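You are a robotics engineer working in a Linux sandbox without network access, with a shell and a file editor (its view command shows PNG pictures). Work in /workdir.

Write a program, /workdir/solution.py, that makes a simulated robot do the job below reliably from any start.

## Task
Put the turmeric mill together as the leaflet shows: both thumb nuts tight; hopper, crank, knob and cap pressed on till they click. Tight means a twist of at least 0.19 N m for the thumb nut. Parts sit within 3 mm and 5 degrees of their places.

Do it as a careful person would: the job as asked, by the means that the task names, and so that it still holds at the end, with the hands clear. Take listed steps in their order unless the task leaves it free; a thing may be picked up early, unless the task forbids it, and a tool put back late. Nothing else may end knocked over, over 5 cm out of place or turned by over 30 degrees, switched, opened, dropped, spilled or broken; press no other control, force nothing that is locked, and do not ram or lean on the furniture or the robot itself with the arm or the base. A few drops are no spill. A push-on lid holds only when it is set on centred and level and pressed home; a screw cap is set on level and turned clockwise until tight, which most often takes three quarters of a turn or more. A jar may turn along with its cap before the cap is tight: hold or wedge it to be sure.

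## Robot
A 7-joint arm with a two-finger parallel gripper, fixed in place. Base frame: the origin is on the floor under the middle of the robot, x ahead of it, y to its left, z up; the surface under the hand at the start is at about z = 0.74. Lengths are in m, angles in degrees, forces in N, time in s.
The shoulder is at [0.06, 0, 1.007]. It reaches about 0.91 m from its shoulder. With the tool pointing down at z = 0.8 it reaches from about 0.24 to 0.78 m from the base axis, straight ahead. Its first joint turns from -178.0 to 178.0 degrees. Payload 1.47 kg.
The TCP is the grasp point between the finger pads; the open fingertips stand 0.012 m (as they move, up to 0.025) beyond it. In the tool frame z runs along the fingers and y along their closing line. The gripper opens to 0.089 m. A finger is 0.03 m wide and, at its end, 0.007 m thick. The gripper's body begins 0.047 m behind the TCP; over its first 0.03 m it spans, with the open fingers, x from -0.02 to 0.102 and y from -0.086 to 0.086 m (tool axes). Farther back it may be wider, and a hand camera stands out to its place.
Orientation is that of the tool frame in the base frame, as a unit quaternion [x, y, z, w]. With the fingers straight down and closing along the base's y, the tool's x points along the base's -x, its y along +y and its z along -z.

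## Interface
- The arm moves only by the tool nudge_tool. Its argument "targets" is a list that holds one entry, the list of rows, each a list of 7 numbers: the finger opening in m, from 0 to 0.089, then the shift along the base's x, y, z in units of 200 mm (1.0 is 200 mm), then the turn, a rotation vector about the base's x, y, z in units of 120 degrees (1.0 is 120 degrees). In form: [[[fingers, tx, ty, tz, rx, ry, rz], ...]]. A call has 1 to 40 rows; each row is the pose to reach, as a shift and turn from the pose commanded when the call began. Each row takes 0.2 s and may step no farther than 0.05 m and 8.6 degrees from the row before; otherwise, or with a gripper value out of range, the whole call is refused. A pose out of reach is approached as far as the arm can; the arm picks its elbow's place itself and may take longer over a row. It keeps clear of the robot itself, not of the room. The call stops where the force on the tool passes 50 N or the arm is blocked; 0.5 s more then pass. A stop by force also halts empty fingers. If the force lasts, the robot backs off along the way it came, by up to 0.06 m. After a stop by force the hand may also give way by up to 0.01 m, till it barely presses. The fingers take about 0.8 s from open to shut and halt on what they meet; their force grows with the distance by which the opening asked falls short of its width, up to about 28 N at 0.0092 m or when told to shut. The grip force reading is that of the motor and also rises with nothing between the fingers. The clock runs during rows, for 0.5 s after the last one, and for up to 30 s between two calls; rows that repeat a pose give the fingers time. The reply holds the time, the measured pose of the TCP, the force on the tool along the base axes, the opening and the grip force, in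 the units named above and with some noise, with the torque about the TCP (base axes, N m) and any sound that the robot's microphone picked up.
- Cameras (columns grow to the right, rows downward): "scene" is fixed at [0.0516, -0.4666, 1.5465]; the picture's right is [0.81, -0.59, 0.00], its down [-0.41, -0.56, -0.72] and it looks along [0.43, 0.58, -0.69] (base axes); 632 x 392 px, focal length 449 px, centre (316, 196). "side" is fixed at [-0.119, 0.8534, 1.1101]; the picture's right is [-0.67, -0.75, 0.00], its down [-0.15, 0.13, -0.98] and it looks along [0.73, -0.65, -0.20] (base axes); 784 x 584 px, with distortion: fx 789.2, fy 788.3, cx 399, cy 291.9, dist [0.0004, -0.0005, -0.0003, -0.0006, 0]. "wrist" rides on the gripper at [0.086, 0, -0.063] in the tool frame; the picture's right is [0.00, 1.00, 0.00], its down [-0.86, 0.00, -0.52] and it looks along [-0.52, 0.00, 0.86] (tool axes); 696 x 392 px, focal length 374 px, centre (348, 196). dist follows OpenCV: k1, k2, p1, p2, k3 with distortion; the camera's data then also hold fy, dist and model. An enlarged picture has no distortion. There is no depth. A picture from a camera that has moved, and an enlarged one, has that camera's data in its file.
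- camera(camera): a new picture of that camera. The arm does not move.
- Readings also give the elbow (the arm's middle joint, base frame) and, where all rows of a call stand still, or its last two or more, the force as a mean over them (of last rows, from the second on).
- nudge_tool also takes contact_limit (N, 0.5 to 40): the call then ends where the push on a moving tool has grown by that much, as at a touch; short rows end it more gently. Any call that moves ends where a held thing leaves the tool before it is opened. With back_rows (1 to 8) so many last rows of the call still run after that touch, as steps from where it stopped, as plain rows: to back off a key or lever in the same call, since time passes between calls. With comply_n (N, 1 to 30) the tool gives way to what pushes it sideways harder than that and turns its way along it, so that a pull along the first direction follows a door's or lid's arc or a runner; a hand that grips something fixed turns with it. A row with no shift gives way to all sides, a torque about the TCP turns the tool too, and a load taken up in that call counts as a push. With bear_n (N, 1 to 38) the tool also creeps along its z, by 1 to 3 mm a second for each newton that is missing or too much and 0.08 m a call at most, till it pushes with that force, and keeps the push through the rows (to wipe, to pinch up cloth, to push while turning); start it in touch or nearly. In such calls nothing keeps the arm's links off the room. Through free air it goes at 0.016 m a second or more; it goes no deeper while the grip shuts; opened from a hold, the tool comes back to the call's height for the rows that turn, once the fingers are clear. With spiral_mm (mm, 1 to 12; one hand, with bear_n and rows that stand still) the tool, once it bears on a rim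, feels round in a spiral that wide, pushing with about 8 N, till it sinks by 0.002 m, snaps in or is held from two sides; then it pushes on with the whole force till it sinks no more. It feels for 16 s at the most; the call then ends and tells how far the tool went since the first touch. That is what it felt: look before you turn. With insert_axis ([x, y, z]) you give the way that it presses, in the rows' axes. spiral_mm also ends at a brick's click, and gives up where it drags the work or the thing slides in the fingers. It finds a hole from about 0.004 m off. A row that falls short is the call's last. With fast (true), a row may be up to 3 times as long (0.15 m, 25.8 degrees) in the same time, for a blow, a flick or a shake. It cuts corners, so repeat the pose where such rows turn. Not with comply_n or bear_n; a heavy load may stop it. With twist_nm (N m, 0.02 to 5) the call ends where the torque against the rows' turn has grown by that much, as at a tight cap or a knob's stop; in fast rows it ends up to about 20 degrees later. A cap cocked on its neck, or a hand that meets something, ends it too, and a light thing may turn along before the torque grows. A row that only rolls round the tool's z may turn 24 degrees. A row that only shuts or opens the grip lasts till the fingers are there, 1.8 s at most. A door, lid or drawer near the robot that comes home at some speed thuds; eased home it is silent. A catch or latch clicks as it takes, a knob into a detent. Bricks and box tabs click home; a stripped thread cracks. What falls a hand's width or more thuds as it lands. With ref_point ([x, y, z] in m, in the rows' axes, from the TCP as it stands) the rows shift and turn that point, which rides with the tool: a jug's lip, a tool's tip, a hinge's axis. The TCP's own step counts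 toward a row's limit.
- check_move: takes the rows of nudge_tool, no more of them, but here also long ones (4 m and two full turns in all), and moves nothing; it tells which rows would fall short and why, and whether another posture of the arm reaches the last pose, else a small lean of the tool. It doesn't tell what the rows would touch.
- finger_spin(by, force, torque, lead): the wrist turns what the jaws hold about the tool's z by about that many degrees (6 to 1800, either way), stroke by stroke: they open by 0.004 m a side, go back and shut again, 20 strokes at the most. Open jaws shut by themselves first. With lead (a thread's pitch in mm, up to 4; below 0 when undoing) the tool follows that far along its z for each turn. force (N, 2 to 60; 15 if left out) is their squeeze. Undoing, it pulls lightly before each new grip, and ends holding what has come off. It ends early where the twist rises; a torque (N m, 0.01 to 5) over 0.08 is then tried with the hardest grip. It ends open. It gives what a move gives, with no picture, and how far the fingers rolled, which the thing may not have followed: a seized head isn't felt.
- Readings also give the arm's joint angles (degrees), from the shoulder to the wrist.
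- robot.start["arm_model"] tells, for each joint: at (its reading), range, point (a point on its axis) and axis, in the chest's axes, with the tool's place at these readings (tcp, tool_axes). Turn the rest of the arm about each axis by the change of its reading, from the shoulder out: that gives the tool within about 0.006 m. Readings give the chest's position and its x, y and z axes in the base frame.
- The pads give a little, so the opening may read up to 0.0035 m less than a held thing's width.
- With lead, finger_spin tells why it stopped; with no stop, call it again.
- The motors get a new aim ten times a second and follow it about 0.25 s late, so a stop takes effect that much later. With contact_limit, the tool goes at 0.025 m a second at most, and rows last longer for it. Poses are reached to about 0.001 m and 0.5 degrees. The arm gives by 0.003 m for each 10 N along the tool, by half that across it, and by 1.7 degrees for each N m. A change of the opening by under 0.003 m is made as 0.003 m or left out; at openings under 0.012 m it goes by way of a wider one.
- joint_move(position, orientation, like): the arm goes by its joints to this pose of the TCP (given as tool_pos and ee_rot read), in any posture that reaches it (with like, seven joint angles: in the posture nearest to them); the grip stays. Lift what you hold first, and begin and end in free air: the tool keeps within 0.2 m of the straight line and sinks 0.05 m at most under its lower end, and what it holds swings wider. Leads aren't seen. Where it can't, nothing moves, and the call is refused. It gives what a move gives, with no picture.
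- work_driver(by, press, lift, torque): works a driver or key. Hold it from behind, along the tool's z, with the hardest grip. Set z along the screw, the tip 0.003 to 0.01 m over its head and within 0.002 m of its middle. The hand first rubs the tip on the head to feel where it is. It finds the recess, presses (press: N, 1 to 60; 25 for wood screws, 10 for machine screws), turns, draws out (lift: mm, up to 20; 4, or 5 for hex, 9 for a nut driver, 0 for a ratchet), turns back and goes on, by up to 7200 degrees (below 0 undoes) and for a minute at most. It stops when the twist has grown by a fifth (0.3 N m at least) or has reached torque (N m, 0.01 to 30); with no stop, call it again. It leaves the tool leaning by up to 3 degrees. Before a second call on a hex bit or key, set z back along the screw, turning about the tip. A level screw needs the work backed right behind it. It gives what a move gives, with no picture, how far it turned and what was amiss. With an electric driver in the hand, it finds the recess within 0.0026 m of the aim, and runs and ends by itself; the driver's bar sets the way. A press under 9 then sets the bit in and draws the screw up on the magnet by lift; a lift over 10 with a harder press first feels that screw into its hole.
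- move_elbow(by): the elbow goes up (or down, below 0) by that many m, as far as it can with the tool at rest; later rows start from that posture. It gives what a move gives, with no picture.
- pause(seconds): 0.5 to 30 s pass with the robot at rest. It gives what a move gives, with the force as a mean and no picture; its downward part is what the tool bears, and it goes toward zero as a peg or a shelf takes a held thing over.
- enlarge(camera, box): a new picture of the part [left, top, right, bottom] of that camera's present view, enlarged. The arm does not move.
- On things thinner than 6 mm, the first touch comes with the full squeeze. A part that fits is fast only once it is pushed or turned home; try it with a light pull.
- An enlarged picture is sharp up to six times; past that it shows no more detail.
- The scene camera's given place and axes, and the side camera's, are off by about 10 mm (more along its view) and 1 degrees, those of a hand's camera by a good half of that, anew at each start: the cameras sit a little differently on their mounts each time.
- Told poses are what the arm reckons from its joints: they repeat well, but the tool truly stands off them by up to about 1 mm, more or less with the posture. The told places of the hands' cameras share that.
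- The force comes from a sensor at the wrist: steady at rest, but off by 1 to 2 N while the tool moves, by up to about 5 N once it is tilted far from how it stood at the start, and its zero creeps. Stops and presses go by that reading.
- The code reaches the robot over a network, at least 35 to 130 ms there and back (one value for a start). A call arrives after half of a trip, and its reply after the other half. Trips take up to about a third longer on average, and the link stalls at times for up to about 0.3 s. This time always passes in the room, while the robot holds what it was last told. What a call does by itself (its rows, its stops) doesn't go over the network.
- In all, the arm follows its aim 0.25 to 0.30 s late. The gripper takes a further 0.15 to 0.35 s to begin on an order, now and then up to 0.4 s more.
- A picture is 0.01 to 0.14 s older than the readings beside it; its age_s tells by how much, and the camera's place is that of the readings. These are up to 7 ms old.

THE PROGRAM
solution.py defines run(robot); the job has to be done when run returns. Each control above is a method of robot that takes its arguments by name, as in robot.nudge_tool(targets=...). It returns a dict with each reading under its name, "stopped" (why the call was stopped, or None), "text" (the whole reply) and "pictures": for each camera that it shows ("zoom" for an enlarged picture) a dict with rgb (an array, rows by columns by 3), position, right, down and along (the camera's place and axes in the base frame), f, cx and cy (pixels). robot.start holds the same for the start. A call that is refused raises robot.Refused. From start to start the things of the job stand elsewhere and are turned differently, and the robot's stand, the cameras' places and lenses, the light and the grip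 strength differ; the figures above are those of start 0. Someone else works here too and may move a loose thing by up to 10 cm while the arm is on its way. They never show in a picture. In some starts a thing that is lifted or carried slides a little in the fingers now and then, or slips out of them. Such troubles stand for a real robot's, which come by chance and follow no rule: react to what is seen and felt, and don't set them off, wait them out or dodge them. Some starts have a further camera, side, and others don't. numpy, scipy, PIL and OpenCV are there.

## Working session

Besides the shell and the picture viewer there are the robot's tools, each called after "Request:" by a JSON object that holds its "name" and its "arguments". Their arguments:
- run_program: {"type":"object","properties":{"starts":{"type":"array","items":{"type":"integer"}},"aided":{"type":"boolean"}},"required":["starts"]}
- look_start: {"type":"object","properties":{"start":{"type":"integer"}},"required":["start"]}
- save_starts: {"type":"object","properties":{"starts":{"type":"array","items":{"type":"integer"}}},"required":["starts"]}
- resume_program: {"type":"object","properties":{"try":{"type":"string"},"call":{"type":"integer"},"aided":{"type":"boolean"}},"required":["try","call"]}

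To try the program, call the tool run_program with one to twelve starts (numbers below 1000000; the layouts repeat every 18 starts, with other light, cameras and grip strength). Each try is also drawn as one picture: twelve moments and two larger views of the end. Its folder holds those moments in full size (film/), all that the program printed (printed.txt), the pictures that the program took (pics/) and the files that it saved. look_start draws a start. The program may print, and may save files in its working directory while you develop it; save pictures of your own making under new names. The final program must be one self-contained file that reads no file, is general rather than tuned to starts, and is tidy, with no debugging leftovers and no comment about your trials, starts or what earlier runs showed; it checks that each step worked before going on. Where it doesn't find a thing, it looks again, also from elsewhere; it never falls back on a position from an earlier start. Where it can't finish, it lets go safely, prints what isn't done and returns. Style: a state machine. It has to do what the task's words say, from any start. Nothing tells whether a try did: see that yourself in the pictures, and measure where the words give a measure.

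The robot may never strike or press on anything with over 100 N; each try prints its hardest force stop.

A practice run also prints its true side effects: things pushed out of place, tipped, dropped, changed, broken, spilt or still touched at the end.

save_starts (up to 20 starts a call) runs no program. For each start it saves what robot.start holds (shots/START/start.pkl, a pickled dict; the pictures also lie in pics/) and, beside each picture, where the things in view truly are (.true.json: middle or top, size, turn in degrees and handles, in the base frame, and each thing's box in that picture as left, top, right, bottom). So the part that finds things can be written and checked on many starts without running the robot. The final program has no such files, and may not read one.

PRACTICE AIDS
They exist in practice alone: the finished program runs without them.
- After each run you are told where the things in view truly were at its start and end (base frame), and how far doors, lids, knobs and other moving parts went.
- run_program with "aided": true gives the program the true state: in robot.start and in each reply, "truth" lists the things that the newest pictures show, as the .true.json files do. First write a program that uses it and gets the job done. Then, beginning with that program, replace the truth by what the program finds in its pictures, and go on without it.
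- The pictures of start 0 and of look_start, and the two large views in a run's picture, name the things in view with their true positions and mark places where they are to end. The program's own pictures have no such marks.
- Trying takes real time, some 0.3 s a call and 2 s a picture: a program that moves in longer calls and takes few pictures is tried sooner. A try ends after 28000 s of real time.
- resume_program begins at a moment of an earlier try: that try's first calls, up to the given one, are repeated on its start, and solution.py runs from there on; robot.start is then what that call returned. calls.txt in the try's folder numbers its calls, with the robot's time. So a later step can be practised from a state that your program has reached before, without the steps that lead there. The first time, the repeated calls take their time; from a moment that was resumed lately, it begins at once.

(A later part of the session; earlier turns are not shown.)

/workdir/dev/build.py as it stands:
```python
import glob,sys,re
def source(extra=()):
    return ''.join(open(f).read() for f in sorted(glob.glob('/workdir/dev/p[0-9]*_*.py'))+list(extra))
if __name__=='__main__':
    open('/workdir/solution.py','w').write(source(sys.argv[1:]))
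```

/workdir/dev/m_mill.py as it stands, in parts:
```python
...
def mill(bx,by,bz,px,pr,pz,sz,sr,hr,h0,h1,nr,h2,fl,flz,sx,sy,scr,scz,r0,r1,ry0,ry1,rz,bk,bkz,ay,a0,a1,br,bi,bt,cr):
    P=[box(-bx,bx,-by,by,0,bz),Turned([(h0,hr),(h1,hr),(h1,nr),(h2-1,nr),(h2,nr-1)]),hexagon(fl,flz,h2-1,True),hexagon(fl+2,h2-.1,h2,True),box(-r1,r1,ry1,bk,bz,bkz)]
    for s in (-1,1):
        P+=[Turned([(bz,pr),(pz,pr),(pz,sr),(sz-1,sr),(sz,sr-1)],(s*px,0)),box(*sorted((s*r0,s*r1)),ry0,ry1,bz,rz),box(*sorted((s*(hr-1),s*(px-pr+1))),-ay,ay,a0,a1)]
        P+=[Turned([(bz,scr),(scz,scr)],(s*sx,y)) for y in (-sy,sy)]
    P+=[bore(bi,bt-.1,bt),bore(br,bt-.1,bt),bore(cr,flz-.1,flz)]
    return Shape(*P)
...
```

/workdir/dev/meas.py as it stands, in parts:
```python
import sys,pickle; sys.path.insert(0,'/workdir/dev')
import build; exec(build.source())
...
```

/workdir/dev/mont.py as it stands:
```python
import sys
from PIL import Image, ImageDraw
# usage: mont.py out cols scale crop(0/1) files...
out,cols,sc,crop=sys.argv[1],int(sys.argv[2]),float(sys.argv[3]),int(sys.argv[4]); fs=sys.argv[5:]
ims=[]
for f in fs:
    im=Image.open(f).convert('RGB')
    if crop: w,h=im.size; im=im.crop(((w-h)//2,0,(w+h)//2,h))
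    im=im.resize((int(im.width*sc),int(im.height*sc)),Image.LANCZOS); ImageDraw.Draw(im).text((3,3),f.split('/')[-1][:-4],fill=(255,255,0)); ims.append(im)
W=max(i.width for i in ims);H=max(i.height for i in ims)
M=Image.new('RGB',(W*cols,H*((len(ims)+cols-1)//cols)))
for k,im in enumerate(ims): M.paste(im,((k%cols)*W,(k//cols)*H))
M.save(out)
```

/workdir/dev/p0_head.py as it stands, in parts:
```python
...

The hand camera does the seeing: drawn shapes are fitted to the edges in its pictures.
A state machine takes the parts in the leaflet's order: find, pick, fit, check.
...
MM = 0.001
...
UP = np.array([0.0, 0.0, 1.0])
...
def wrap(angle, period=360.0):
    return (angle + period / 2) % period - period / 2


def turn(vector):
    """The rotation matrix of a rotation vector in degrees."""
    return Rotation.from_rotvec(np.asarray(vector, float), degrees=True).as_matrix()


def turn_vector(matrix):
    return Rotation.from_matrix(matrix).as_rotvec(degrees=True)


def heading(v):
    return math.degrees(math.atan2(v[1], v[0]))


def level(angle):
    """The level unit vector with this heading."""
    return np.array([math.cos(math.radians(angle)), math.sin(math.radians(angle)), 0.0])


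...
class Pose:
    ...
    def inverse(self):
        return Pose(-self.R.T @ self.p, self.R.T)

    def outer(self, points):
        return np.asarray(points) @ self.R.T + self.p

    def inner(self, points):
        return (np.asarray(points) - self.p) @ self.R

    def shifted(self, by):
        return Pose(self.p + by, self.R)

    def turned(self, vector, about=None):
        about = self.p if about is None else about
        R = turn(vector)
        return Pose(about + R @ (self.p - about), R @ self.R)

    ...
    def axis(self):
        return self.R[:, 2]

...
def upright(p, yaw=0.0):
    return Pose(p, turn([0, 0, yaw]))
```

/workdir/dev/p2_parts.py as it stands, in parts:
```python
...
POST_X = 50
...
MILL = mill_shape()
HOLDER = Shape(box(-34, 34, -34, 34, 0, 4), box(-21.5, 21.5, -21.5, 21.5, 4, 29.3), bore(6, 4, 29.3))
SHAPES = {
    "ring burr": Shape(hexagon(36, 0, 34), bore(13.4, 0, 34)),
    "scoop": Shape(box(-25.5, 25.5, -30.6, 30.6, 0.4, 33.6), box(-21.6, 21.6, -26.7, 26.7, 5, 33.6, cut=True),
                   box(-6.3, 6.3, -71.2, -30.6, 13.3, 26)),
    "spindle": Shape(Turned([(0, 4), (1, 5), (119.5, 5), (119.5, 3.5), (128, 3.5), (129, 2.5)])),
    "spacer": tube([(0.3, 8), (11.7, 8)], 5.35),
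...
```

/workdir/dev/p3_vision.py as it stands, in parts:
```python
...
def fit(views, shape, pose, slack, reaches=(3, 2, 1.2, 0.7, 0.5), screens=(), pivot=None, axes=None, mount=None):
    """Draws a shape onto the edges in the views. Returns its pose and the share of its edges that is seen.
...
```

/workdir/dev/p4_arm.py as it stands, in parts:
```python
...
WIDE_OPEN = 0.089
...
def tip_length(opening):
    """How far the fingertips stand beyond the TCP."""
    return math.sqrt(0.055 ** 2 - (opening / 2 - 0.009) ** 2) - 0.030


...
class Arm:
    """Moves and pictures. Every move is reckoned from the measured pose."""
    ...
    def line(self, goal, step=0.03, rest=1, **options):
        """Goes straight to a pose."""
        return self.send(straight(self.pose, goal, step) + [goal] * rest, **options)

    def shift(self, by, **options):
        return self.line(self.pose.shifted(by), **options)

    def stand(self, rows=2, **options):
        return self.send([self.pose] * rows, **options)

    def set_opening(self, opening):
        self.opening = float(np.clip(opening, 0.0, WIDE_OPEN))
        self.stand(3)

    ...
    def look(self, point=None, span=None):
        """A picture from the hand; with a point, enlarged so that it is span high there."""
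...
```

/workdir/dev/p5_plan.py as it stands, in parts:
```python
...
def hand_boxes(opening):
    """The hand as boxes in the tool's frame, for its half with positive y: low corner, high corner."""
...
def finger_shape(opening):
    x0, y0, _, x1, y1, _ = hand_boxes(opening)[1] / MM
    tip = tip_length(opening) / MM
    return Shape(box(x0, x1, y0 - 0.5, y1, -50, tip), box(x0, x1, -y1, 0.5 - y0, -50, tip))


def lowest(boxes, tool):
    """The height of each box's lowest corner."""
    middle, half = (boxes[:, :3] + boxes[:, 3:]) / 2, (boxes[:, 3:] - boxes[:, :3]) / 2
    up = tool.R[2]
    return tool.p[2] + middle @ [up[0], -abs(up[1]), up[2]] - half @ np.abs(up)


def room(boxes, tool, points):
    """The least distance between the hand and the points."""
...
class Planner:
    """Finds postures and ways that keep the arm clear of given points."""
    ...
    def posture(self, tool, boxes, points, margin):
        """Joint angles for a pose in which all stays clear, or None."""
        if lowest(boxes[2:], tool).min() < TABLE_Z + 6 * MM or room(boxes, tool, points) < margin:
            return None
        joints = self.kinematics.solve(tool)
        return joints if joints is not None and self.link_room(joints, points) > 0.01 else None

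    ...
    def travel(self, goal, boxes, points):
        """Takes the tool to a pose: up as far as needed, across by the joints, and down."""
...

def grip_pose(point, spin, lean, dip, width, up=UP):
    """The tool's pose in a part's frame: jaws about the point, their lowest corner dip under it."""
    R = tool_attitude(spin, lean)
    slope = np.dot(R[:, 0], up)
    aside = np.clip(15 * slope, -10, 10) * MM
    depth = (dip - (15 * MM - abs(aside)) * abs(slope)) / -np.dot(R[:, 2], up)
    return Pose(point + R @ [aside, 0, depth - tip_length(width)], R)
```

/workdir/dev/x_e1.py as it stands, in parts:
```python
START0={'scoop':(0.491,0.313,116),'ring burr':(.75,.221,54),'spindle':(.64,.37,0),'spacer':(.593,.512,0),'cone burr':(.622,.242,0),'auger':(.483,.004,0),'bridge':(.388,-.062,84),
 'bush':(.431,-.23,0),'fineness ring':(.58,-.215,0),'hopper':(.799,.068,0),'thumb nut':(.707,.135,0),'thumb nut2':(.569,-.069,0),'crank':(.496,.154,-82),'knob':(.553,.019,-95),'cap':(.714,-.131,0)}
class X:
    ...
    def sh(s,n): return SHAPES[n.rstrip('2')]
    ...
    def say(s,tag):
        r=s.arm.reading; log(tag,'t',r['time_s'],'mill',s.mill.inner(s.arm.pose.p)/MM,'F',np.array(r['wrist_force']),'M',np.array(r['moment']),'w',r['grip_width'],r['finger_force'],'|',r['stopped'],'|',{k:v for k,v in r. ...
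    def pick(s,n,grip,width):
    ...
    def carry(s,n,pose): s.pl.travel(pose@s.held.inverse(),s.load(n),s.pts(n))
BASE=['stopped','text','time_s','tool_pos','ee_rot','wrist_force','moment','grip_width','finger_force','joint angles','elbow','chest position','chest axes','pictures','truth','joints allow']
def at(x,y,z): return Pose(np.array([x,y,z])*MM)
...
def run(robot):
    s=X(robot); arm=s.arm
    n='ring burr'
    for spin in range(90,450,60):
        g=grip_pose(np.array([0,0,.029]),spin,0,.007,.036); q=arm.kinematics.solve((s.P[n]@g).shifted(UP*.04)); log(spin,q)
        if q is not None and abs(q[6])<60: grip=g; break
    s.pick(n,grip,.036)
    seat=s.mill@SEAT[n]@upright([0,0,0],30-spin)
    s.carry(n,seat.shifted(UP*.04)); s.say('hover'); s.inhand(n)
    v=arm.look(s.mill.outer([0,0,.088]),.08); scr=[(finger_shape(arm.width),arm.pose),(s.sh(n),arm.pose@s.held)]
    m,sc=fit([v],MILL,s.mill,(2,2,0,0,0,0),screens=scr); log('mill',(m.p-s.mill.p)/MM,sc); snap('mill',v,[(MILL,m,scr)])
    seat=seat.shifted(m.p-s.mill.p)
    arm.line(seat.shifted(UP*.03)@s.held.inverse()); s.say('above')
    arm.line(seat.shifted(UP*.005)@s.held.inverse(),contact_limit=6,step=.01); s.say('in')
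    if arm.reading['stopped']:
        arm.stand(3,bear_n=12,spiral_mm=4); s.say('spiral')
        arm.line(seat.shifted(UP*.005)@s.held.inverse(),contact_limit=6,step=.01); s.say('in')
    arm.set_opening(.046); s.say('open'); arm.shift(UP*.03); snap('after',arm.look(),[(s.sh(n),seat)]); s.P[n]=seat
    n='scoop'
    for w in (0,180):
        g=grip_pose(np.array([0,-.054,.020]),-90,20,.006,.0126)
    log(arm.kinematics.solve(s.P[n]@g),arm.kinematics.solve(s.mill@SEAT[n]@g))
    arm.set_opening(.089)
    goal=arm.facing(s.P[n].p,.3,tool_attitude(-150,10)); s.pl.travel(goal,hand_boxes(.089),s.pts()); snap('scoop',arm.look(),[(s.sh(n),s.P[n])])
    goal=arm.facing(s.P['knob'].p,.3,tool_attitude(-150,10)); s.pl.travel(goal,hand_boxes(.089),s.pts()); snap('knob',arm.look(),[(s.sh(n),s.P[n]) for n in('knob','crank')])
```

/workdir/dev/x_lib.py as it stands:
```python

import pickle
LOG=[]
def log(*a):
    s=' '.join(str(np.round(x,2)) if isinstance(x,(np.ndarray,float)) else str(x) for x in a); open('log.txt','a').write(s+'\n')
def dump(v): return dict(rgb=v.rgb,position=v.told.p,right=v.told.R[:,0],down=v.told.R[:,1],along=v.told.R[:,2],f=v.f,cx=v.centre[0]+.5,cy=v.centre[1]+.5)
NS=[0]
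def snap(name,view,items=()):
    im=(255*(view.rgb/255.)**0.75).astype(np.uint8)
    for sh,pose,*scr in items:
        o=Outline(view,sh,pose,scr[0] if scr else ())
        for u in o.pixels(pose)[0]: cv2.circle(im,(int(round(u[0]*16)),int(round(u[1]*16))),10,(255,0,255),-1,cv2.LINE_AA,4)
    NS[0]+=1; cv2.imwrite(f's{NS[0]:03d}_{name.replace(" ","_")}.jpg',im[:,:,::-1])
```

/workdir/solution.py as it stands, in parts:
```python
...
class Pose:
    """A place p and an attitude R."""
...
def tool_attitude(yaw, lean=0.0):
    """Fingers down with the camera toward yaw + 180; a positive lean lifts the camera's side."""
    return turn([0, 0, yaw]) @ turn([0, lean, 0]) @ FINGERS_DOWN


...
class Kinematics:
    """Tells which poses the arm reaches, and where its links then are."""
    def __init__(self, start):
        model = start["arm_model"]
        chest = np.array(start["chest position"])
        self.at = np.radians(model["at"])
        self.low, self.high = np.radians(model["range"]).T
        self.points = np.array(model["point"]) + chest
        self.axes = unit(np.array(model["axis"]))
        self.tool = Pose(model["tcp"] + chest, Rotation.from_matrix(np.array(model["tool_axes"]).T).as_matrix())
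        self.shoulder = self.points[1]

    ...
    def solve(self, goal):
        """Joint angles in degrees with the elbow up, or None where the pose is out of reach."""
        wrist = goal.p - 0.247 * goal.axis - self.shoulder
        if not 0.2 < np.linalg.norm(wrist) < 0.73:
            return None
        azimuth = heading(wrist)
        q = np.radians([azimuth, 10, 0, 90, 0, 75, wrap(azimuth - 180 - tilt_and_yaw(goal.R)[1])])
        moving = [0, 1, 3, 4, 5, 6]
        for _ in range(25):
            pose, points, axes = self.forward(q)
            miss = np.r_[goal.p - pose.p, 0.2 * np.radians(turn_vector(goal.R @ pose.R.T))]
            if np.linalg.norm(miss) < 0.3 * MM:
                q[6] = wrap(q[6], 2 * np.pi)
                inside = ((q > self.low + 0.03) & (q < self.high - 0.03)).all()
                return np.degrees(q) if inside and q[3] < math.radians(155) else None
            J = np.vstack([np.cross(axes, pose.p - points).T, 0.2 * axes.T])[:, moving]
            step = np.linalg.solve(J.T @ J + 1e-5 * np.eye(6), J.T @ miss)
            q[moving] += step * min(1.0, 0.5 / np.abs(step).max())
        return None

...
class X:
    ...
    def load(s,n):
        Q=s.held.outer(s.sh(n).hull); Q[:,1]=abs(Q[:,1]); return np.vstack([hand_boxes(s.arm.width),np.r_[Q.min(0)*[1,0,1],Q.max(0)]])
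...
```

```bash
cd /workdir && cat > /tmp/t2.py <<'E'
import sys; sys.path.insert(0,'/workdir/dev'); import build,pickle
exec(build.source().replace("inside and q[3] < math.radians(155)","True"))
st=pickle.load(open('/workdir/shots/0/start.pkl','rb'));K=Kinematics(st)
print(st['arm_model']['range'])
for z in (.765,.8,.9):
  for x in (.24,.28,.32,.36,.4,.5,.6):
    q=K.solve(Pose([x,0,z],tool_attitude(180,0))); print(z,x,None if q is None else q.round(1))
import json,glob
R=[]
for s in range(18):
    for f in glob.glob(f'shots/{s}/pics/*.true.json'):
        d=json.load(open(f))
        for t in (d if isinstance(d,list) else d['things']): R.append((round(np.hypot(t['centre'][0]-.06,t['centre'][1]),3),s,t['name'],*t['centre'][:2]))
R=sorted(set(R)); print(R[:8]); r=np.array([x[0] for x in R]); print(len(r),(r>.71).mean(),(r>.76).mean(),(r>.8).mean(),(r<.34).mean(),R[-5:])
E
python3 /tmp/t2.py; grep -n "155" -r runs/00[2-9]*/solution.py | head -3; cat runs/009_start0/printed.txt | head -30; ls runs/009_start0
```

```text
[[-175.0, 175.0], [-116.0, 118.0], [-175.0, 175.0], [-3.0, 181.0], [-175.0, 175.0], [-95.0, 178.0], [-175.0, 175.0]]
0.765 0.24 None
0.765 0.28 [  0.  -21.5   0.  179.    0.   22.5   0. ]
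0.765 0.32 [  0.  -12.2   0.  171.3   0.   20.9   0. ]
0.765 0.36 [  0.   -4.8   0.  163.6   0.   21.2   0. ]
0.765 0.4 [  0.    1.6   0.  155.8   0.   22.6   0. ]
0.765 0.5 [ -0.   15.9   0.  135.2   0.   28.9   0. ]
0.765 0.6 [ -0.   30.1   0.  112.    0.   38.    0. ]
0.8 0.24 None
0.8 0.28 [  0.  -33.8   0.  178.    0.   35.8   0. ]
0.8 0.32 [  0.  -22.1   0.  170.5   0.   31.6   0. ]
0.8 0.36 [  0.  -13.1   0.  162.9   0.   30.2   0. ]
0.8 0.4 [  0.   -5.4   0.  155.2   0.   30.3   0. ]
0.8 0.5 [ -0.   10.7   0.  134.8   0.   34.6   0. ]
0.8 0.6 [ -0.   26.    0.  111.6   0.   42.5   0. ]
0.9 0.24 [  0.  -65.9   0.  173.2   0.   72.7   0. ]
0.9 0.28 [  0.  -51.6   0.  168.1   0.   63.6   0. ]
0.9 0.32 [  0.  -39.6   0.  162.2   0.   57.4   0. ]
0.9 0.36 [  0.  -29.3   0.  155.7   0.   53.5   0. ]
0.9 0.4 [  0.  -20.2   0.  148.8   0.   51.4   0. ]
0.9 0.5 [ -0.   -0.8   0.  129.5   0.   51.3   0. ]
0.9 0.6 [ -0.   17.    0.  106.6   0.   56.4   0. ]
[(np.float64(0.322), 3, 'cone burr', 0.381, 0.024), (np.float64(0.328), 8, 'crank knob', 0.376, -0.089), (np.float64(0.334), 0, 'bearing bridge', 0.388, -0.062), (np.float64(0.339), 9, 'fineness ring', 0.391, 0.073), (np.float64(0.342), 1, 'fineness ring', 0.387, 0.101), (np.float64(0.358), 2, 'thumb nut', 0.416, 0.033), (np.float64(0.359), 7, 'brass spacer', 0.31, 0.258), (np.float64(0.364), 14, 'thumb nut', 0.41, 0.099)]
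275 0.1890909090909091 0.07636363636363637 0.03272727272727273 0.014545454545454545 [(np.float64(0.827), 6, 'brass hopper', 0.881, -0.098), (np.float64(0.836), 3, 'mill crank', 0.837, -0.308), (np.float64(0.837), 7, 'red spindle cap', 0.887, -0.127), (np.float64(0.844), 4, 'bearing bridge', 0.851, -0.293), (np.float64(0.862), 6, 'thumb nut', 0.893, -0.223)]
runs/007_start0/solution.py:385:                return np.degrees(q) if inside and q[3] < math.radians(155) else None
runs/008_start0/solution.py:385:                return np.degrees(q) if inside and q[3] < math.radians(155) else None
runs/009_start0/solution.py:385:                return np.degrees(q) if inside and q[3] < math.radians(155) else None
calls.txt
film
film.png
log.txt
pics
printed.txt
solution.py
```

```bash
cd /workdir && sed -i 's/math.radians(155)/math.radians(170)/' dev/p4_arm.py && python3 - <<'E'
s=open('/workdir/dev/x_e1.py').read()
s=s.replace("spin,0,.007,.036)","spin,10,.008,.036)").replace("abs(q[6])<60","abs(q[6])<40")
open('/workdir/dev/x_e1.py','w').write(s)
E
python3 dev/build.py dev/x_lib.py dev/x_e1.py && python3 -c "import solution"
```

```text
(no output)
```

Request:
{"name": "run_program", "arguments": {"starts": [0]}}

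```text
start 0: the program ran to its end; ended at 36 s after 28 calls; force stops 0; side effects: none; picture: runs/012_start0/film.png
truly, at the start (base frame, m): catch scoop middle [0.491, 0.313, 0.757], turned 116.0 degrees; six-sided ring burr middle [0.75, 0.221, 0.757], turned 54.0 degrees; mill spindle middle [0.64, 0.37, 0.808], turned -66.0 degrees; brass spacer middle [0.593, 0.512, 0.746], turned -42.0 degrees; cone burr middle [0.622, 0.242, 0.753], turned 93.0 degrees; feed auger middle [0.483, 0.004, 0.75], turned 173.0 degrees; bearing bridge middle [0.388, -0.062, 0.745], turned 84.0 degrees; flanged bush middle [0.431, -0.23, 0.749], turned 44.0 degrees; fineness ring middle [0.58, -0.215, 0.745], turned 170.0 degrees; brass hopper middle [0.799, 0.068, 0.762], turned 54.0 degrees; thumb nut middle [0.707, 0.135, 0.747], turned -96.0 degrees; thumb nut middle [0.569, -0.069, 0.747], turned 69.0 degrees; mill crank middle [0.496, 0.154, 0.752], turned -82.0 degrees; crank knob middle [0.553, 0.019, 0.753], turned -95.0 degrees; red spindle cap middle [0.714, -0.131, 0.747], turned 6.0 degrees
truly, at the end (base frame, m): catch scoop middle [0.491, 0.313, 0.757], turned 116.0 degrees; six-sided ring burr middle [0.618, 0.125, 0.819], turned 150.0 degrees; mill spindle middle [0.64, 0.37, 0.808], turned -66.0 degrees; brass spacer middle [0.593, 0.512, 0.746], turned -42.0 degrees; cone burr middle [0.622, 0.242, 0.753], turned 93.0 degrees; feed auger middle [0.483, 0.004, 0.75], turned 173.0 degrees; bearing bridge middle [0.388, -0.062, 0.745], turned 84.0 degrees; flanged bush middle [0.431, -0.23, 0.749], turned 44.0 degrees; fineness ring middle [0.58, -0.215, 0.745], turned 170.0 degrees; brass hopper middle [0.799, 0.068, 0.762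], turned 54.0 degrees; thumb nut middle [0.707, 0.135, 0.747], turned -96.0 degrees; thumb nut middle [0.569, -0.069, 0.747], turned 69.0 degrees; mill crank middle [0.496, 0.154, 0.752], turned -82.0 degrees; crank knob middle [0.553, 0.019, 0.753], turned -95.0 degrees; red spindle cap middle [0.714, -0.131, 0.747], turned 6.0 degrees; spindle holder middle [0.64, 0.37, 0.755], turned -66.0 degrees
```

```bash
cd /workdir && cat runs/012_start0/log.txt; cat runs/012_start0/calls.txt | tr '\n' ';'; python3 dev/mont.py pics/m1.png 3 0.7 0 runs/012_start0/s0*.jpg
```

```text
90 [20.19 58.3   0.   52.91 -9.28 63.5  59.95]
150 [17.45 52.94  0.   63.56  1.41 53.57 -7.28]
ring burr found [-0.13 -1.03  0.  ] 53.68 0.93
down t 9.4 mill [-95.82 130.08  47.47] F [-0.2  0.1  0.1] M [-0.03 -0.04  0.  ] w 0.06 0.0 | None | {"joints allow a turn about the tool's z of": [200.0, -190.0]} []
shut t 11.3 mill [-95.62 130.08  47.47] F [-0.2 -0.2  0.4] M [-0.04 -0.04 -0.02] w 0.04 27.8 | None | {'mean force': [-0.21, 0.02, 0.24], "joints allow a turn about the tool's z of": [200.0, -190.0]} ['mean force: [-0.21, 0.02, 0.24]']
ring burr inhand [-0.06 -0.01 -0.38] [-0.06  0.19  0.02] 0.9 | flat [-0.54 -0.04 -0.02] [-0.03 -0.05  0.09] 0.85
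lifted t 12.7 mill [-95.23 130.05  97.24] F [ 0.1  0.5 -1.5] M [-0.07  0.01 -0.01] w 0.04 27.8 | None | {"joints allow a turn about the tool's z of": [200.0, -180.0]} []
ring burr inhand [ 0.58 -0.11 -0.09] [-0.01  0.1  -0.17] 0.85 | flat [ 0.31 -0.13  0.13] [ 0.03 -0.02 -0.15] 0.83
hover t 19.7 mill [  1.08  -0.34 149.82] F [-0.3  0.  -1.4] M [ 0.01 -0.05 -0.01] w 0.04 28.0 | None | {"joints allow a turn about the tool's z of": [310.0, -100.0]} []
ring burr inhand [ 0.17  0.   -0.13] [ 0.07  0.18 -0.01] 0.92 | flat [ 0.03  0.03 -0.07] [-0.01 -0.01 -0.05] 0.91
mill [-0.25 -0.33  0.  ] 0.82
above t 21.1 mill [  0.75   1.29 139.7 ] F [-0.4  0.1 -1.4] M [-0.02 -0.06  0.  ] w 0.04 28.4 | None | {"joints allow a turn about the tool's z of": [310.0, -100.0]} []
in t 23.0 mill [  0.65   0.19 114.8 ] F [ 0.1  0.5 -0.6] M [-0.04 -0.03  0.  ] w 0.04 28.3 | None | {"joints allow a turn about the tool's z of": [310.0, -100.0]} []
open t 24.6 mill [  0.65   0.19 114.8 ] F [-0.2  0.4  0.3] M [-0.06 -0.03  0.  ] w 0.05 0.1 | None | {'mean force': [-0.2, 0.19, 0.06], "joints allow a turn about the tool's z of": [310.0, -100.0]} ['mean force: [-0.2, 0.19, 0.06]']
[  34.22   47.77    0.     75.67    2.88   76.39 -172.95] [ 12.23  17.77   0.   134.1  -26.03   9.51  37.23]
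1 1.9 s nudge_tool;2 5.2 s joint_move;3 6.3 s nudge_tool;4 6.4 s enlarge;5 7.3 s nudge_tool;6 9.4 s nudge_tool;7 11.3 s nudge_tool;8 11.4 s enlarge;9 12.7 s nudge_tool;10 12.8 s enlarge;11 15.1 s nudge_tool;12 18.0 s joint_move;13 19.7 s nudge_tool;14 19.8 s enlarge;15 19.9 s enlarge;16 21.1 s nudge_tool;17 23.0 s nudge_tool;18 24.6 s nudge_tool;19 25.8 s nudge_tool;20 26.0 s camera;21 27.8 s nudge_tool;22 29.0 s nudge_tool;23 32.2 s joint_move;24 33.3 s nudge_tool;25 33.4 s camera;26 35.0 s joint_move;27 36.0 s nudge_tool;28 36.1 s camera;
```

View /workdir/pics/m1.png

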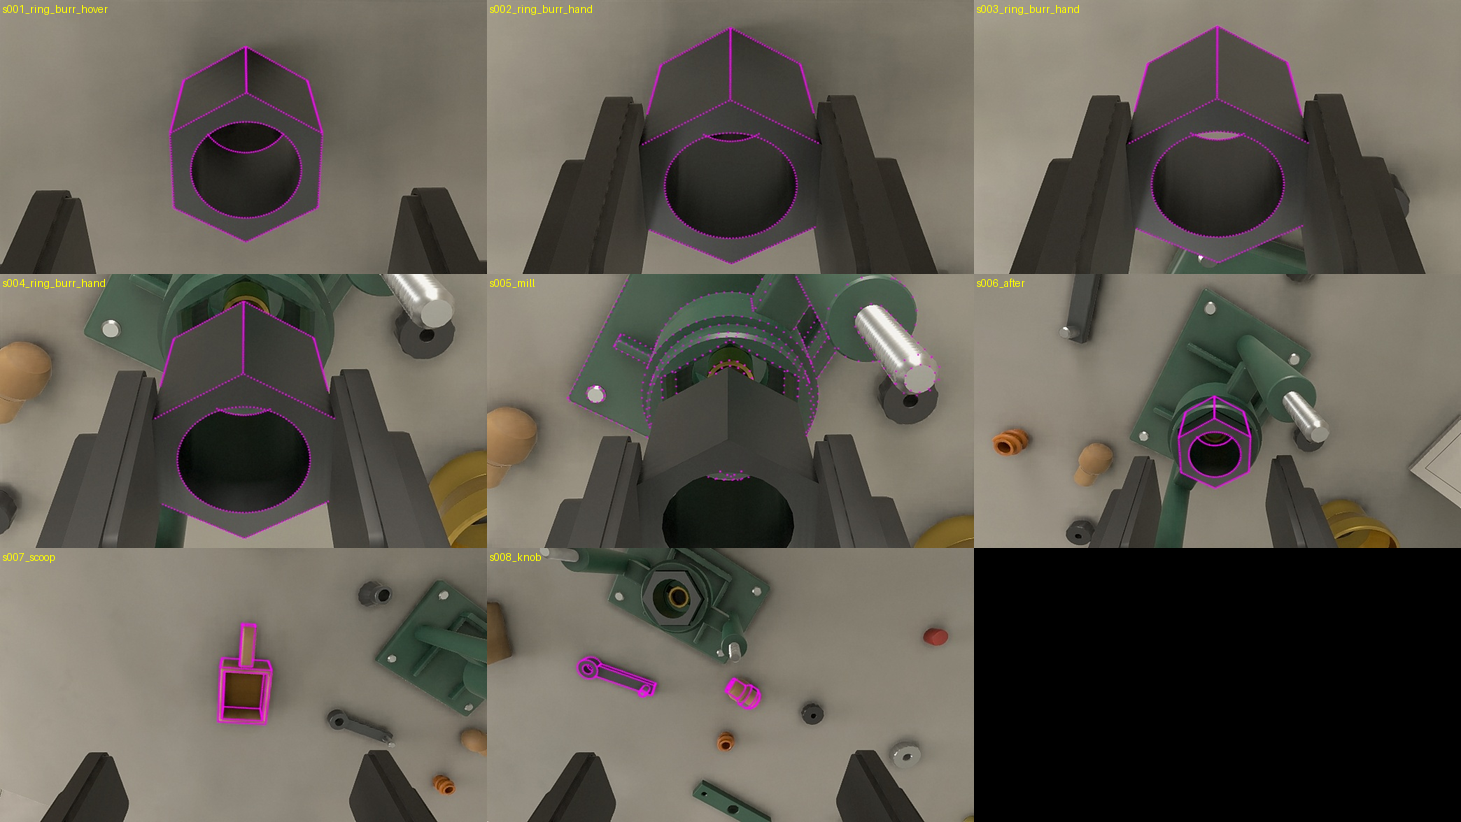

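```bash
cd /workdir
python3 - <<'E'
s=open('/workdir/dev/p2_parts.py').read()
s+='''

@dataclass(frozen=True)
class Hold:
    """Where the jaws take a part (mm): about this point, reaching dip below it, turned by a multiple of step."""
    point: tuple
    width: float
    dip: float
    spin: float = 0
    step: float = 15


HOLDS = {
    "ring burr": [Hold((0, 0, 29), 36, 7, 90, 60)],
    "scoop": [Hold((0, -54, 20), 12.6, 8, 90, 180), Hold((0, 0, 24), 51, 10, 90, 180)],
    "spindle": [Hold((0, 0, 100), 10, 14)],
    "spacer": [Hold((0, 0, 6), 16, 4)],
    "cone burr": [Hold((0, 0, 22), 16, 5)],
    "auger": [Hold((0, 0, 10), 21, 7)],
    "hopper": [Hold((0, 0, 39), 74, 5)],
    "bridge": [Hold((0, 0, 5), 25.8, 3, 0, 180)],
    "bush": [Hold((0, 0, 13.5), 23, 3)],
    "thumb nut": [Hold((0, 0, 9.5), 25.4, 4)],
    "fineness ring": [Hold((0, 0, 5.5), 35.2, 3.5)],
    "crank": [Hold((0, 0, 6), 22, 4, 0, 180)],
    "cap": [Hold((0, 0, 7), 18, 4)],
    "knob": [Hold((0, 0, 26), 26, 9)],
}
PERIODS = {"ring burr": 60, "bridge": 180, "scoop": 360, "crank": 360}


@dataclass(frozen=True)
class Job:
    """One part of the leaflet. Heights are those of the part's foot over the table, in mm."""
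    name: str
    seat: tuple
    entry: float
    release: float
    mate: str = "mill"
    yaws: tuple = (0, 180)
    leans: tuple = (0, 10, 20)
    press: float = None


JOBS = [
    Job("ring burr", (0, 0, 62), 88, 67, yaws=(30, 150, 210, 330)),
    Job("scoop", (0, 0.5, 10), 10, 10, yaws=(270,), leans=(15, 25)),
    Job("spindle", (0, 0, 56), 96, 56),
    Job("spacer", (0, 0, 66.5), 185, 120, "spindle"),
    Job("cone burr", (0, 0, 78.5), 185, 105, "spindle"),
    Job("auger", (0, 0, 105.5), 185, 119, "spindle"),
    Job("hopper", (0, 0, 80), 185, 88, press=64),
    Job("bridge", (0, 0, 134), 185, 134),
    Job("bush", (0, 0, 135), 185, 135, "spindle"),
    Job("thumb nut", (-POST_X, 0, 144), 158, 144, leans=(0,)),
    Job("thumb nut", (POST_X, 0, 144), 158, 144, leans=(0,)),
    Job("fineness ring", (0, 0, 153), 185, 153, "spindle"),
    Job("crank", (0, 0, 164), 185, 164, "spindle", yaws=(180, 0), press=12),
    Job("cap", (0, 0, 176), 185, 176, "spindle", press=0),
    Job("knob", (66, 0, 172), 188, 172, "crank", yaws=(90, 135, 180, 225, 270), leans=(0, -45, -35), press=0),
]
'''
open('/workdir/dev/p2_parts.py','w').write(s)
s=open('/workdir/dev/p5_plan.py').read()
s=s[:s.index('def grip_pose')]+'''def grip_pose(hold, spin, lean, up):
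    """The tool's pose in a part's frame; up is the vertical in that frame as the part lies."""
    R = tool_attitude(spin, lean)
    slope = np.dot(R[:, 0], up)
    aside = np.clip(15 * slope, -10, 10)
    depth = (hold.dip - (15 - abs(aside)) * abs(slope)) / -np.dot(R[:, 2], up)
    return Pose(MM * (hold.point + R @ [aside, 0, depth]) - R[:, 2] * tip_length(hold.width * MM), R)


@dataclass
class Grip:
    """One way to take a part, and the pose to which the hand can then bring it."""
    hold: Hold
    spin: float
    lean: float
    goal: Pose = None
    cost: float = 0.0

    @property
    def opening(self):
        return min((self.hold.width + 16) * MM, WIDE_OPEN)

    def on(self, pose):
        """The tool's pose for a part that rests in this pose."""
        return pose @ grip_pose(self.hold, self.spin, self.lean, pose.R[2])


@dataclass(eq=False)
class Thing:
    name: str
    shape: Shape
    pose: Pose
    loose: bool = True

    @property
    def points(self):
        return self.pose.outer(self.shape.hull)

    @property
    def middle(self):
        return self.pose.outer(self.shape.middle)

    @property
    def lying(self):
        return abs(self.pose.axis[2]) < 0.7

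'''
open('/workdir/dev/p5_plan.py','w').write(s)
E
cat > dev/x_e2.py <<'E'

START0={'scoop':(0.491,0.313,116),'ring burr':(.75,.221,54),'spindle':(.64,.37,0),'spacer':(.593,.512,0),'cone burr':(.622,.242,0),'auger':(.483,.004,0),'bridge':(.388,-.062,84),
 'bush':(.431,-.23,0),'fineness ring':(.58,-.215,0),'hopper':(.799,.068,0),'thumb nut':(.707,.135,0),'thumb nut2':(.569,-.069,0),'crank':(.496,.154,-82),'knob':(.553,.019,-95),'cap':(.714,-.131,0)}
BASE=['stopped','text','time_s','tool_pos','ee_rot','wrist_force','moment','grip_width','finger_force','joint angles','elbow','chest position','chest axes','pictures','truth','joints allow','mean force']
class X:
    def __init__(s,robot):
        s.robot=robot; s.arm=Arm(robot); s.arm.mount.p=np.array([.3,-1.0,9.1])*MM; s.arm.mount.R=turn([-.62,.74,.3]); s.pl=Planner(s.arm)
        s.mill=Thing('mill',MILL,upright([0.6189,0.1242,0.7405],-90),False); s.things=[s.mill]
        for n,(x,y,w) in START0.items():
            p=upright([x,y,0.7405],w); n=n.rstrip('2')
            if n=='scoop': p=p@Pose([0,.02,0])
            if n=='crank': p=p@Pose([-.0315,0,0])
            if n=='spindle': s.things.append(Thing('holder',HOLDER,upright([x,y,.74],-66),False)); p=p.shifted([0,0,.004])
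            if n=='knob': p=Pose([x,y,.7535],turn([0,0,w])@turn([0,90,0]))@Pose([0,0,-.019])
            s.things.append(Thing(n,SHAPES[n],p))
    def pts(s,*but): return np.vstack([t.points for t in s.things if t not in but])
    def say(s,tag):
        r=s.arm.reading; z=s.mill.pose.inner((s.arm.pose@s.held).p)/MM if getattr(s,'held',None) else s.mill.pose.inner(s.arm.pose.outer([0,0,tip_length(s.arm.width)]))/MM
        log('  ',tag,'t',r['time_s'],z.round(1),'F',np.array(r['wrist_force']),'w',round(r['grip_width']*1000,1),r['finger_force'],'|',r['stopped'],{k:v for k,v in r.items() if not any(k.startswith(b) for b in BASE)} or '',[l for l in r['text'].split('\n') if not any(l.startswith(b) for b in BASE) and l.split(':')[0] not in r] or '')
    def grips(s,thing,pose,holds,leans):
        pts=s.pts(thing,*[t for t in s.things if t.name=='holder' and thing.name=='spindle'])
        for hold in holds:
            up=pose.R[2]
            spins=[heading(up),heading(up)+180] if abs(up[2])<.7 else np.arange(hold.spin,hold.spin+360,hold.step)
            for lean in leans:
                for spin in spins:
                    g=Grip(hold,spin,lean)
                    if (pose.R@tool_attitude(spin,lean))[2,2]>-.5: continue
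                    tool=g.on(pose); boxes=hand_boxes(g.opening)
                    q=s.pl.posture(tool,boxes,pts,.004)
                    if q is None or s.pl.posture(tool.shifted(UP*.06),boxes,pts,.004) is None: continue
                    g.cost=abs(lean)/10+abs(q[6])/150-room(boxes,tool,pts)/.02*1
                    yield g
    def direct(s,thing,job,pose):
        period=PERIODS.get(job.name); pts=s.pts(thing)
        for g in sorted(s.grips(thing,pose,HOLDS[job.name][:1],job.leans),key=lambda g:g.cost):
            for yaw in job.yaws:
                if period and abs(wrap(yaw-g.spin,period))>1: continue
                g.goal=s.mill.pose@upright(np.array(job.seat)*MM,yaw-g.spin)
                tool=g.goal.shifted(UP*(job.release-job.seat[2])*MM)@pose.inverse()@g.on(pose)
                r=room(hand_boxes(g.hold.width*MM+.004),tool,pts)
                if r>-.002 and s.arm.kinematics.solve(tool) is not None and s.arm.kinematics.solve(tool.shifted(UP*(job.entry-job.release+15)*MM)) is not None:
                    log(job.name,'grip',g.spin,g.lean,yaw,'room',r*1000); return g
    def screens(s,*but):
        arm=s.arm; return [(finger_shape(arm.width),arm.pose)]+[(t.shape,t.pose) for t in s.things if t not in but and np.linalg.norm(t.middle-arm.pose.p)<.25]
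    def pick(s,thing,g):
        arm=s.arm; sh=thing.shape; n=thing.name; arm.set_opening(g.opening); s.held=None
        tool=g.on(thing.pose); up=UP*(thing.points[:,2].max()-lowest(hand_boxes(arm.opening),tool).min()+.03)
        s.pl.travel(tool.shifted(up),hand_boxes(arm.opening),s.pts())
        v=arm.look(thing.middle,sh.size*1.3+.02); scr=s.screens(thing)
        p,sc=fit([v],sh,thing.pose,(5,5,.5,*((2,2) if n=='spindle' else (0,0)),5 if n in PERIODS or thing.lying else 0),screens=scr); log('  found',(p.p-thing.pose.p)/MM,turn_vector(p.R@thing.pose.R.T),sc); snap(n+'_hover',v,[(sh,p,scr)])
        thing.pose=p; tool=g.on(p)
        arm.line(tool.shifted(up*.6),rest=0); arm.line(tool,contact_limit=8,step=.01); s.say('down')
        arm.set_opening(max(g.hold.width*MM-.012,0))
        s.held=arm.pose.inverse()@p; s.held.p[1]-=s.held.outer(np.array(g.hold.point)*MM)[1]; s.say('shut')
        arm.shift(UP*.04); s.say('lifted'); s.inhand(thing,g)
    def inhand(s,thing,g,v=None):
        arm=s.arm; sh=thing.shape; p=arm.pose@s.held; thing.pose=p
        v=v or arm.look(thing.middle,sh.size*1.3+.01); scr=s.screens(thing)
        q,sc=fit([v],sh,p,(1,.5,.5,2,2,2),screens=scr,pivot=np.array(g.hold.point)*MM,axes=arm.pose.R); h=arm.pose.inverse()@q
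        log('  inhand',(h.p-s.held.p)/MM,turn_vector(h.R@s.held.R.T),sc); snap(thing.name+'_hand',v,[(sh,q,scr)]); s.held=h; thing.pose=q
    def load(s,thing):
        Q=s.held.outer(thing.shape.hull); Q[:,1]=abs(Q[:,1]); return np.vstack([hand_boxes(s.arm.width),np.r_[Q.min(0)*[1,0,1],Q.max(0)]])
    def put(s,pose,**k): return s.arm.line(pose@s.held.inverse(),**k)
    def height(s): return s.mill.pose.inner((s.arm.pose@s.held).p)[2]/MM
    def thing(s,n,loose=True): return next(t for t in s.things if t.name==n and t.loose==loose)
    def shift_part(s,thing,job):
        pts=s.pts(thing); spots=[np.array([.06,0,.7405])+r*level(a) for r in (.5,.56,.62) for a in range(-45,46,6)]
        spots=sorted((p for p in spots if np.linalg.norm((pts-p)[:,:2],axis=1).min()>.06),key=lambda p:np.linalg.norm(p-thing.pose.p))
        for g in sorted(s.grips(thing,thing.pose,HOLDS[job.name],(0,10,20,30,40)),key=lambda g:g.cost):
            for p in spots[:6]:
                for yaw in range(0,360,30):
                    goal=upright(p,yaw)
                    if s.pl.posture(g.on(goal),hand_boxes(g.opening),pts,.01) is not None and s.direct(thing,job,goal):
                        log('shift to',p,yaw,g.spin,g.lean); s.pick(thing,g)
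                        s.pl.travel(goal.shifted(UP*.02)@s.held.inverse(),s.load(thing),pts); s.put(goal.shifted(-UP*.001),contact_limit=3,step=.005); s.say('set down')
                        s.arm.set_opening(g.opening); s.arm.shift(UP*.05); thing.pose=goal; return
    def aim(s,thing,g,job):
        arm=s.arm; foot=g.goal.p+UP*(job.entry-job.seat[2])*MM
        wide=arm.look(); s.inhand(thing,g); scr=s.screens(s.mill)
        m,sc=fit([wide],MILL,s.mill.pose,(1,1,1,0,0,.3),screens=scr,reaches=(2,1.2,.7)); log('  mill',(m.p-s.mill.pose.p)/MM,m.yaw,sc); snap(job.name+'_mill',wide,[(MILL,m,scr)])
        move=m@s.mill.pose.inverse(); seat=move@g.goal; way=UP
        if job.mate!='mill':
            mate=s.thing(job.mate,False); v=arm.look(foot-UP*.01,.06); scr=s.screens(mate)
            p,sc=fit([v],mate.shape,move@mate.pose,(.3,.3,.7,2,2,0) if job.mate=='spindle' else (1,1,1,0,0,3),screens=scr,pivot=np.array([0,0,.005]),reaches=(6,4,3,2,1.2,.7,.5)); snap(job.name+'_mate',v,[(mate.shape,p,scr)])
            top=p.outer([0,0,.129] if job.mate=='spindle' else [.066,0,.0242]); log('  mate',m.inner(p.p)/MM,m.inner(top)/MM,sc)
            mate.pose=move.inverse()@p; way=p.axis
            return seat,lambda z:Pose(top+way*(z*MM-m.inner(top)[2]),turn(np.degrees(np.cross(UP,way)))@seat.R)
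        return seat,lambda z:seat.shifted(UP*(z-job.seat[2])*MM)
    def bring(s,job):
        arm=s.arm; thing=s.thing(job.name)
        g=s.direct(thing,job,thing.pose)
        if g is None: s.shift_part(thing,job); g=s.direct(thing,job,thing.pose)
        s.pick(thing,g)
        hover=g.goal.shifted(UP*(job.entry-job.seat[2]+14)*MM)
        if job.name=='scoop': hover=g.goal.shifted(s.mill.pose.R@[0,-.085,.02])
        s.pl.travel(hover@s.held.inverse(),s.load(thing),s.pts(thing)); s.say('hover')
        return thing,g
    def do(s,job):
        arm=s.arm; thing,g=s.bring(job); seat,at=s.aim(thing,g,job)
        if job.name=='scoop':
            s.put(seat.shifted(s.mill.pose.R@[0,-.075,.002])); s.put(seat.shifted(s.mill.pose.R@[0,.002,.002]),contact_limit=4,step=.01); s.say('slid')
            s.put((arm.pose@s.held).shifted(-UP*.003),contact_limit=3); s.say('down')
        else:
            s.put(at(job.entry+3)); s.say('above')
            for k in range(3):
                stop=s.put(at(job.release),contact_limit=5,step=.005); s.say('in')
                if not stop or s.height()<job.release+4: break
                snap(job.name+'_stuck',arm.look((arm.pose@s.held).p,.06))
                arm.stand(3,bear_n=10,spiral_mm=3,insert_axis=[0,0,-1]); s.say('spiral')
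        arm.set_opening(min(g.hold.width*MM+.008,.089)); s.say('open'); s.held=None
        arm.shift(UP*max(.03,s.pts()[:,2].max()*0+.7405+(job.entry+12)*MM-lowest(hand_boxes(arm.opening),arm.pose).min())); s.say('up')
        thing.pose=g.goal; thing.loose=False
        v=arm.look(thing.middle,thing.shape.size*1.2+.05); scr=s.screens(thing); snap(job.name+'_after',v,[(thing.shape,seat,scr)])
def run(robot):
    s=X(robot)
    for job in JOBS[:6]: s.do(job)
E
python3 dev/build.py dev/x_lib.py dev/x_e2.py && python3 -c "import solution"
cat > dev/fake.py <<'E'
# kinematic stand-in for the robot: catches coding errors before a real run
import pickle,sys,numpy as np,os
from scipy.spatial.transform import Rotation as Ro
sys.path.insert(0,'/workdir'); import solution as S
class Fake:
    class Refused(Exception): pass
    def __init__(s,n=0):
        s.start=pickle.load(open(f'/workdir/shots/{n}/start.pkl','rb')); s.r=dict(s.start); s.K=S.Kinematics(s.start); s.n=0
    def pose(s): return S.Pose(s.r['tool_pos'],Ro.from_quat(s.r['ee_rot']).as_matrix())
    def set(s,p):
        s.r=dict(s.r); s.r['tool_pos']=p.p.tolist(); s.r['ee_rot']=Ro.from_matrix(p.R).as_quat().tolist(); q=s.K.solve(p); s.n+=1
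        if q is not None: s.r['joint angles']=q.tolist()
        else: print('unreachable',p.p)
        return s.r
    def nudge_tool(s,targets,**k):
        r=targets[0][-1]; s.r=dict(s.r,grip_width=r[0]); return s.set(s.pose().shifted(np.array(r[1:4])*.2).turned(np.array(r[4:])*120))
    def joint_move(s,position,orientation,like): return s.set(S.Pose(position,Ro.from_quat(orientation).as_matrix()))
    def pic(s):
        c=s.pose()@S.TOLD_CAMERA; return dict(rgb=np.zeros((392,696,3),np.uint8),position=c.p,right=c.R[:,0],down=c.R[:,1],along=c.R[:,2],f=374,cx=348,cy=196)
    def camera(s,camera): return dict(pictures={'wrist':s.pic()})
    def enlarge(s,camera,box): return dict(pictures={'zoom':s.pic()})
    def finger_spin(s,**k): return s.r
    def pause(s,**k): return s.r
if __name__=='__main__':
    os.makedirs('/tmp/fk',exist_ok=True); os.chdir('/tmp/fk'); os.system('rm -f /tmp/fk/*'); S.run(Fake(int(sys.argv[1]) if len(sys.argv)>1 else 0))
E
time python3 dev/fake.py; grep -E "grip|shift" /tmp/fk/log.txt
```

```text
ring burr grip 150 10 30 room 1.52
scoop grip 270 15 270 room 11.62
spindle grip 210 0 0 room 29.1
spacer grip 225 10 0 room 5.11
cone burr grip 225 0 0 room 5.11
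auger grip 180 0 0 room 7.61
real	0m5.413s
user	0m5.459s
sys	0m0.148s
```

Request:
{"name": "run_program", "arguments": {"starts": [0]}}

```text
start 0: the program crashed; ended at 45 s after 33 calls; force stops 0; side effects: none; picture: runs/013_start0/film.png
truly, at the start (base frame, m): catch scoop middle [0.491, 0.313, 0.757], turned 116.0 degrees; six-sided ring burr middle [0.75, 0.221, 0.757], turned 54.0 degrees; mill spindle middle [0.64, 0.37, 0.808], turned -66.0 degrees; brass spacer middle [0.593, 0.512, 0.746], turned -42.0 degrees; cone burr middle [0.622, 0.242, 0.753], turned 93.0 degrees; feed auger middle [0.483, 0.004, 0.75], turned 173.0 degrees; bearing bridge middle [0.388, -0.062, 0.745], turned 84.0 degrees; flanged bush middle [0.431, -0.23, 0.749], turned 44.0 degrees; fineness ring middle [0.58, -0.215, 0.745], turned 170.0 degrees; brass hopper middle [0.799, 0.068, 0.762], turned 54.0 degrees; thumb nut middle [0.707, 0.135, 0.747], turned -96.0 degrees; thumb nut middle [0.569, -0.069, 0.747], turned 69.0 degrees; mill crank middle [0.496, 0.154, 0.752], turned -82.0 degrees; crank knob middle [0.553, 0.019, 0.753], turned -95.0 degrees; red spindle cap middle [0.714, -0.131, 0.747], turned 6.0 degrees
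truly, at the end (base frame, m): catch scoop middle [0.533, 0.358, 0.757], turned 107.0 degrees; six-sided ring burr middle [0.618, 0.125, 0.819], turned 150.0 degrees; mill spindle middle [0.64, 0.37, 0.808], turned -66.0 degrees; brass spacer middle [0.593, 0.512, 0.746], turned -42.0 degrees; cone burr middle [0.622, 0.242, 0.753], turned 93.0 degrees; feed auger middle [0.483, 0.004, 0.75], turned 173.0 degrees; bearing bridge middle [0.388, -0.062, 0.745], turned 84.0 degrees; flanged bush middle [0.431, -0.23, 0.749], turned 44.0 degrees; fineness ring middle [0.58, -0.215, 0.745], turned 170.0 degrees; brass hopper middle [0.799, 0.068, 0.762], turned 54.0 degrees; thumb nut middle [0.707, 0.135, 0.747], turned -96.0 degrees; thumb nut middle [0.569, -0.069, 0.747], turned 69.0 degrees; mill crank middle [0.496, 0.154, 0.752], turned -82.0 degrees; crank knob middle [0.553, 0.019, 0.753], turned -95.0 degrees; red spindle cap middle [0.714, -0.131, 0.747], turned 6.0 degrees; spindle holder middle [0.64, 0.37, 0.755], turned -66.0 degrees
Traceback (most recent call last):
  File "solution.py", line 932, in run
    for job in JOBS[:6]: s.do(job)
                         ~~~~^^^^^
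  File "solution.py", line 915, in do
    arm=s.arm; thing,g=s.bring(job); seat,at=s.aim(thing,g,job)
                       ~~~~~~~^^^^^
  File "solution.py", line 912, in bring
    s.pl.travel(hover@s.held.inverse(),s.load(thing),s.pts(thing)); s.say('hover')
    ~~~~~~~~~~~^^^^^^^^^^^^^^^^^^^^^^^^^^^^^^^^^^^^^^^^^^^^^^^^^^^
  File "solution.py", line 750, in travel
    raise Setback(f"the arm was stopped on its way ({stopped})")
<run_path>.Setback: the arm was stopped on its way (stopped in row 5: the held thing left the tool; the commanded pose is now the measured one)
```

```bash
cd /workdir && d=$(ls -d runs/*_start0 | tail -1); cat $d/log.txt | cut -c1-220; python3 dev/mont.py pics/m1.png 4 0.6 0 $(ls $d/s0*.jpg | grep -v -E "burr_h|_mill" | tail -24)
```

```text
ring burr grip 150 10 30 room 1.52
  found [-0.13 -1.17  0.14] [ 0.   0.  -0.3] 0.93
   down t 9.3 [-97.6 133.5  26.4] F [-0.4  0.3  0.4] w 52.0 0.1 | None  
   shut t 11.2 [-9.620e+01  1.307e+02  1.000e-01] F [-0.1 -0.2  0.6] w 36.0 27.7 | None  
   lifted t 12.4 [-95.5 130.6  39.7] F [-0.5  0.  -1.7] w 36.0 27.7 | None  
  inhand [0.48 0.01 0.02] [ 0.19  0.28 -0.32] 0.87
   hover t 19.0 [ -0.6  -0.5 101.8] F [ 0.3  0.4 -1.5] w 36.0 27.7 | None  
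  inhand [-0.45 -0.29 -0.34] [0.04 0.05 0.07] 0.93
  mill [ 0.08 -0.17  0.26] -89.93 0.73
   above t 20.4 [ 1.6 -0.3 91.8] F [-0.5  0.3 -1.7] w 36.0 28.3 | None  
   in t 21.6 [ 0.7  0.7 87.6] F [-0.6 -0.4  0.3] w 36.0 27.8 | stopped in row 3: the force on the tool changed by as much as was asked; the commanded pose now lies on the row's line, as far along as the tool got  
   spiral t 25.3 [ 0.5 -0.6 67.1] F [-0.9  1.   1. ] w 36.0 27.5 | stopped in row 3: it sank and bears again, or is held from two sides; the commanded pose is now the measured one {'the tool went since the first touch': 
   in t 26.3 [ 0.5 -0.4 67. ] F [-2.6 -1.3  0.7] w 36.0 28.1 | None  
   open t 28.0 [-0.   0.3 67. ] F [-0.1  0.1  0. ] w 43.5 0.1 | None  
   up t 29.3 [ -2.7  -1.2 121.7] F [-0.2  0.5  0.1] w 43.5 0.1 | None  
scoop grip 270 15 270 room 11.62
  found [-0.06 -0.6  -0.75] [0.   0.   0.35] 0.55
   down t 40.2 [-201.6 -102.2   14.6] F [-0.5 -0.3  0.2] w 28.8 0.1 | None  
   shut t 42.1 [-179.8 -146.1   -0.8] F [-0.5 -0.2  0.5] w 14.1 28.1 | None  
   lifted t 43.3 [-179.3 -146.3   39.5] F [-0.1 -0.2 -0.2] w 14.1 27.4 | None  
  inhand [-0.58 -0.05  0.86] [-0.13 -0.91 -0.41] 0.58
```

```bash
cd /workdir && d=runs/013_start0; tail -8 $d/calls.txt; grep spiral $d/log.txt; ls $d/film; python3 dev/mont.py pics/m1.png 3 0.7 0 $d/s0*scoop*.jpg $(ls $d/film/* | tail -4)
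```

```text
26 36.9 s nudge_tool
27 37.1 s camera
28 38.1 s nudge_tool
29 40.2 s nudge_tool
30 42.1 s nudge_tool
31 43.3 s nudge_tool
32 43.4 s camera
33 45.3 s nudge_tool
   spiral t 25.3 [ 0.5 -0.6 67.1] F [-0.9  1.   1. ] w 36.0 27.5 | stopped in row 3: it sank and bears again, or is held from two sides; the commanded pose is now the measured one {'the tool went since the first touch': [-0.0004, -0.0007, -0.02]} 
00_0s.png
01_5s.png
02_5s.png
03_11s.png
04_18s.png
05_25s.png
06_25s.png
07_31s.png
08_37s.png
09_42s.png
10_42s.png
11_45s.png
```

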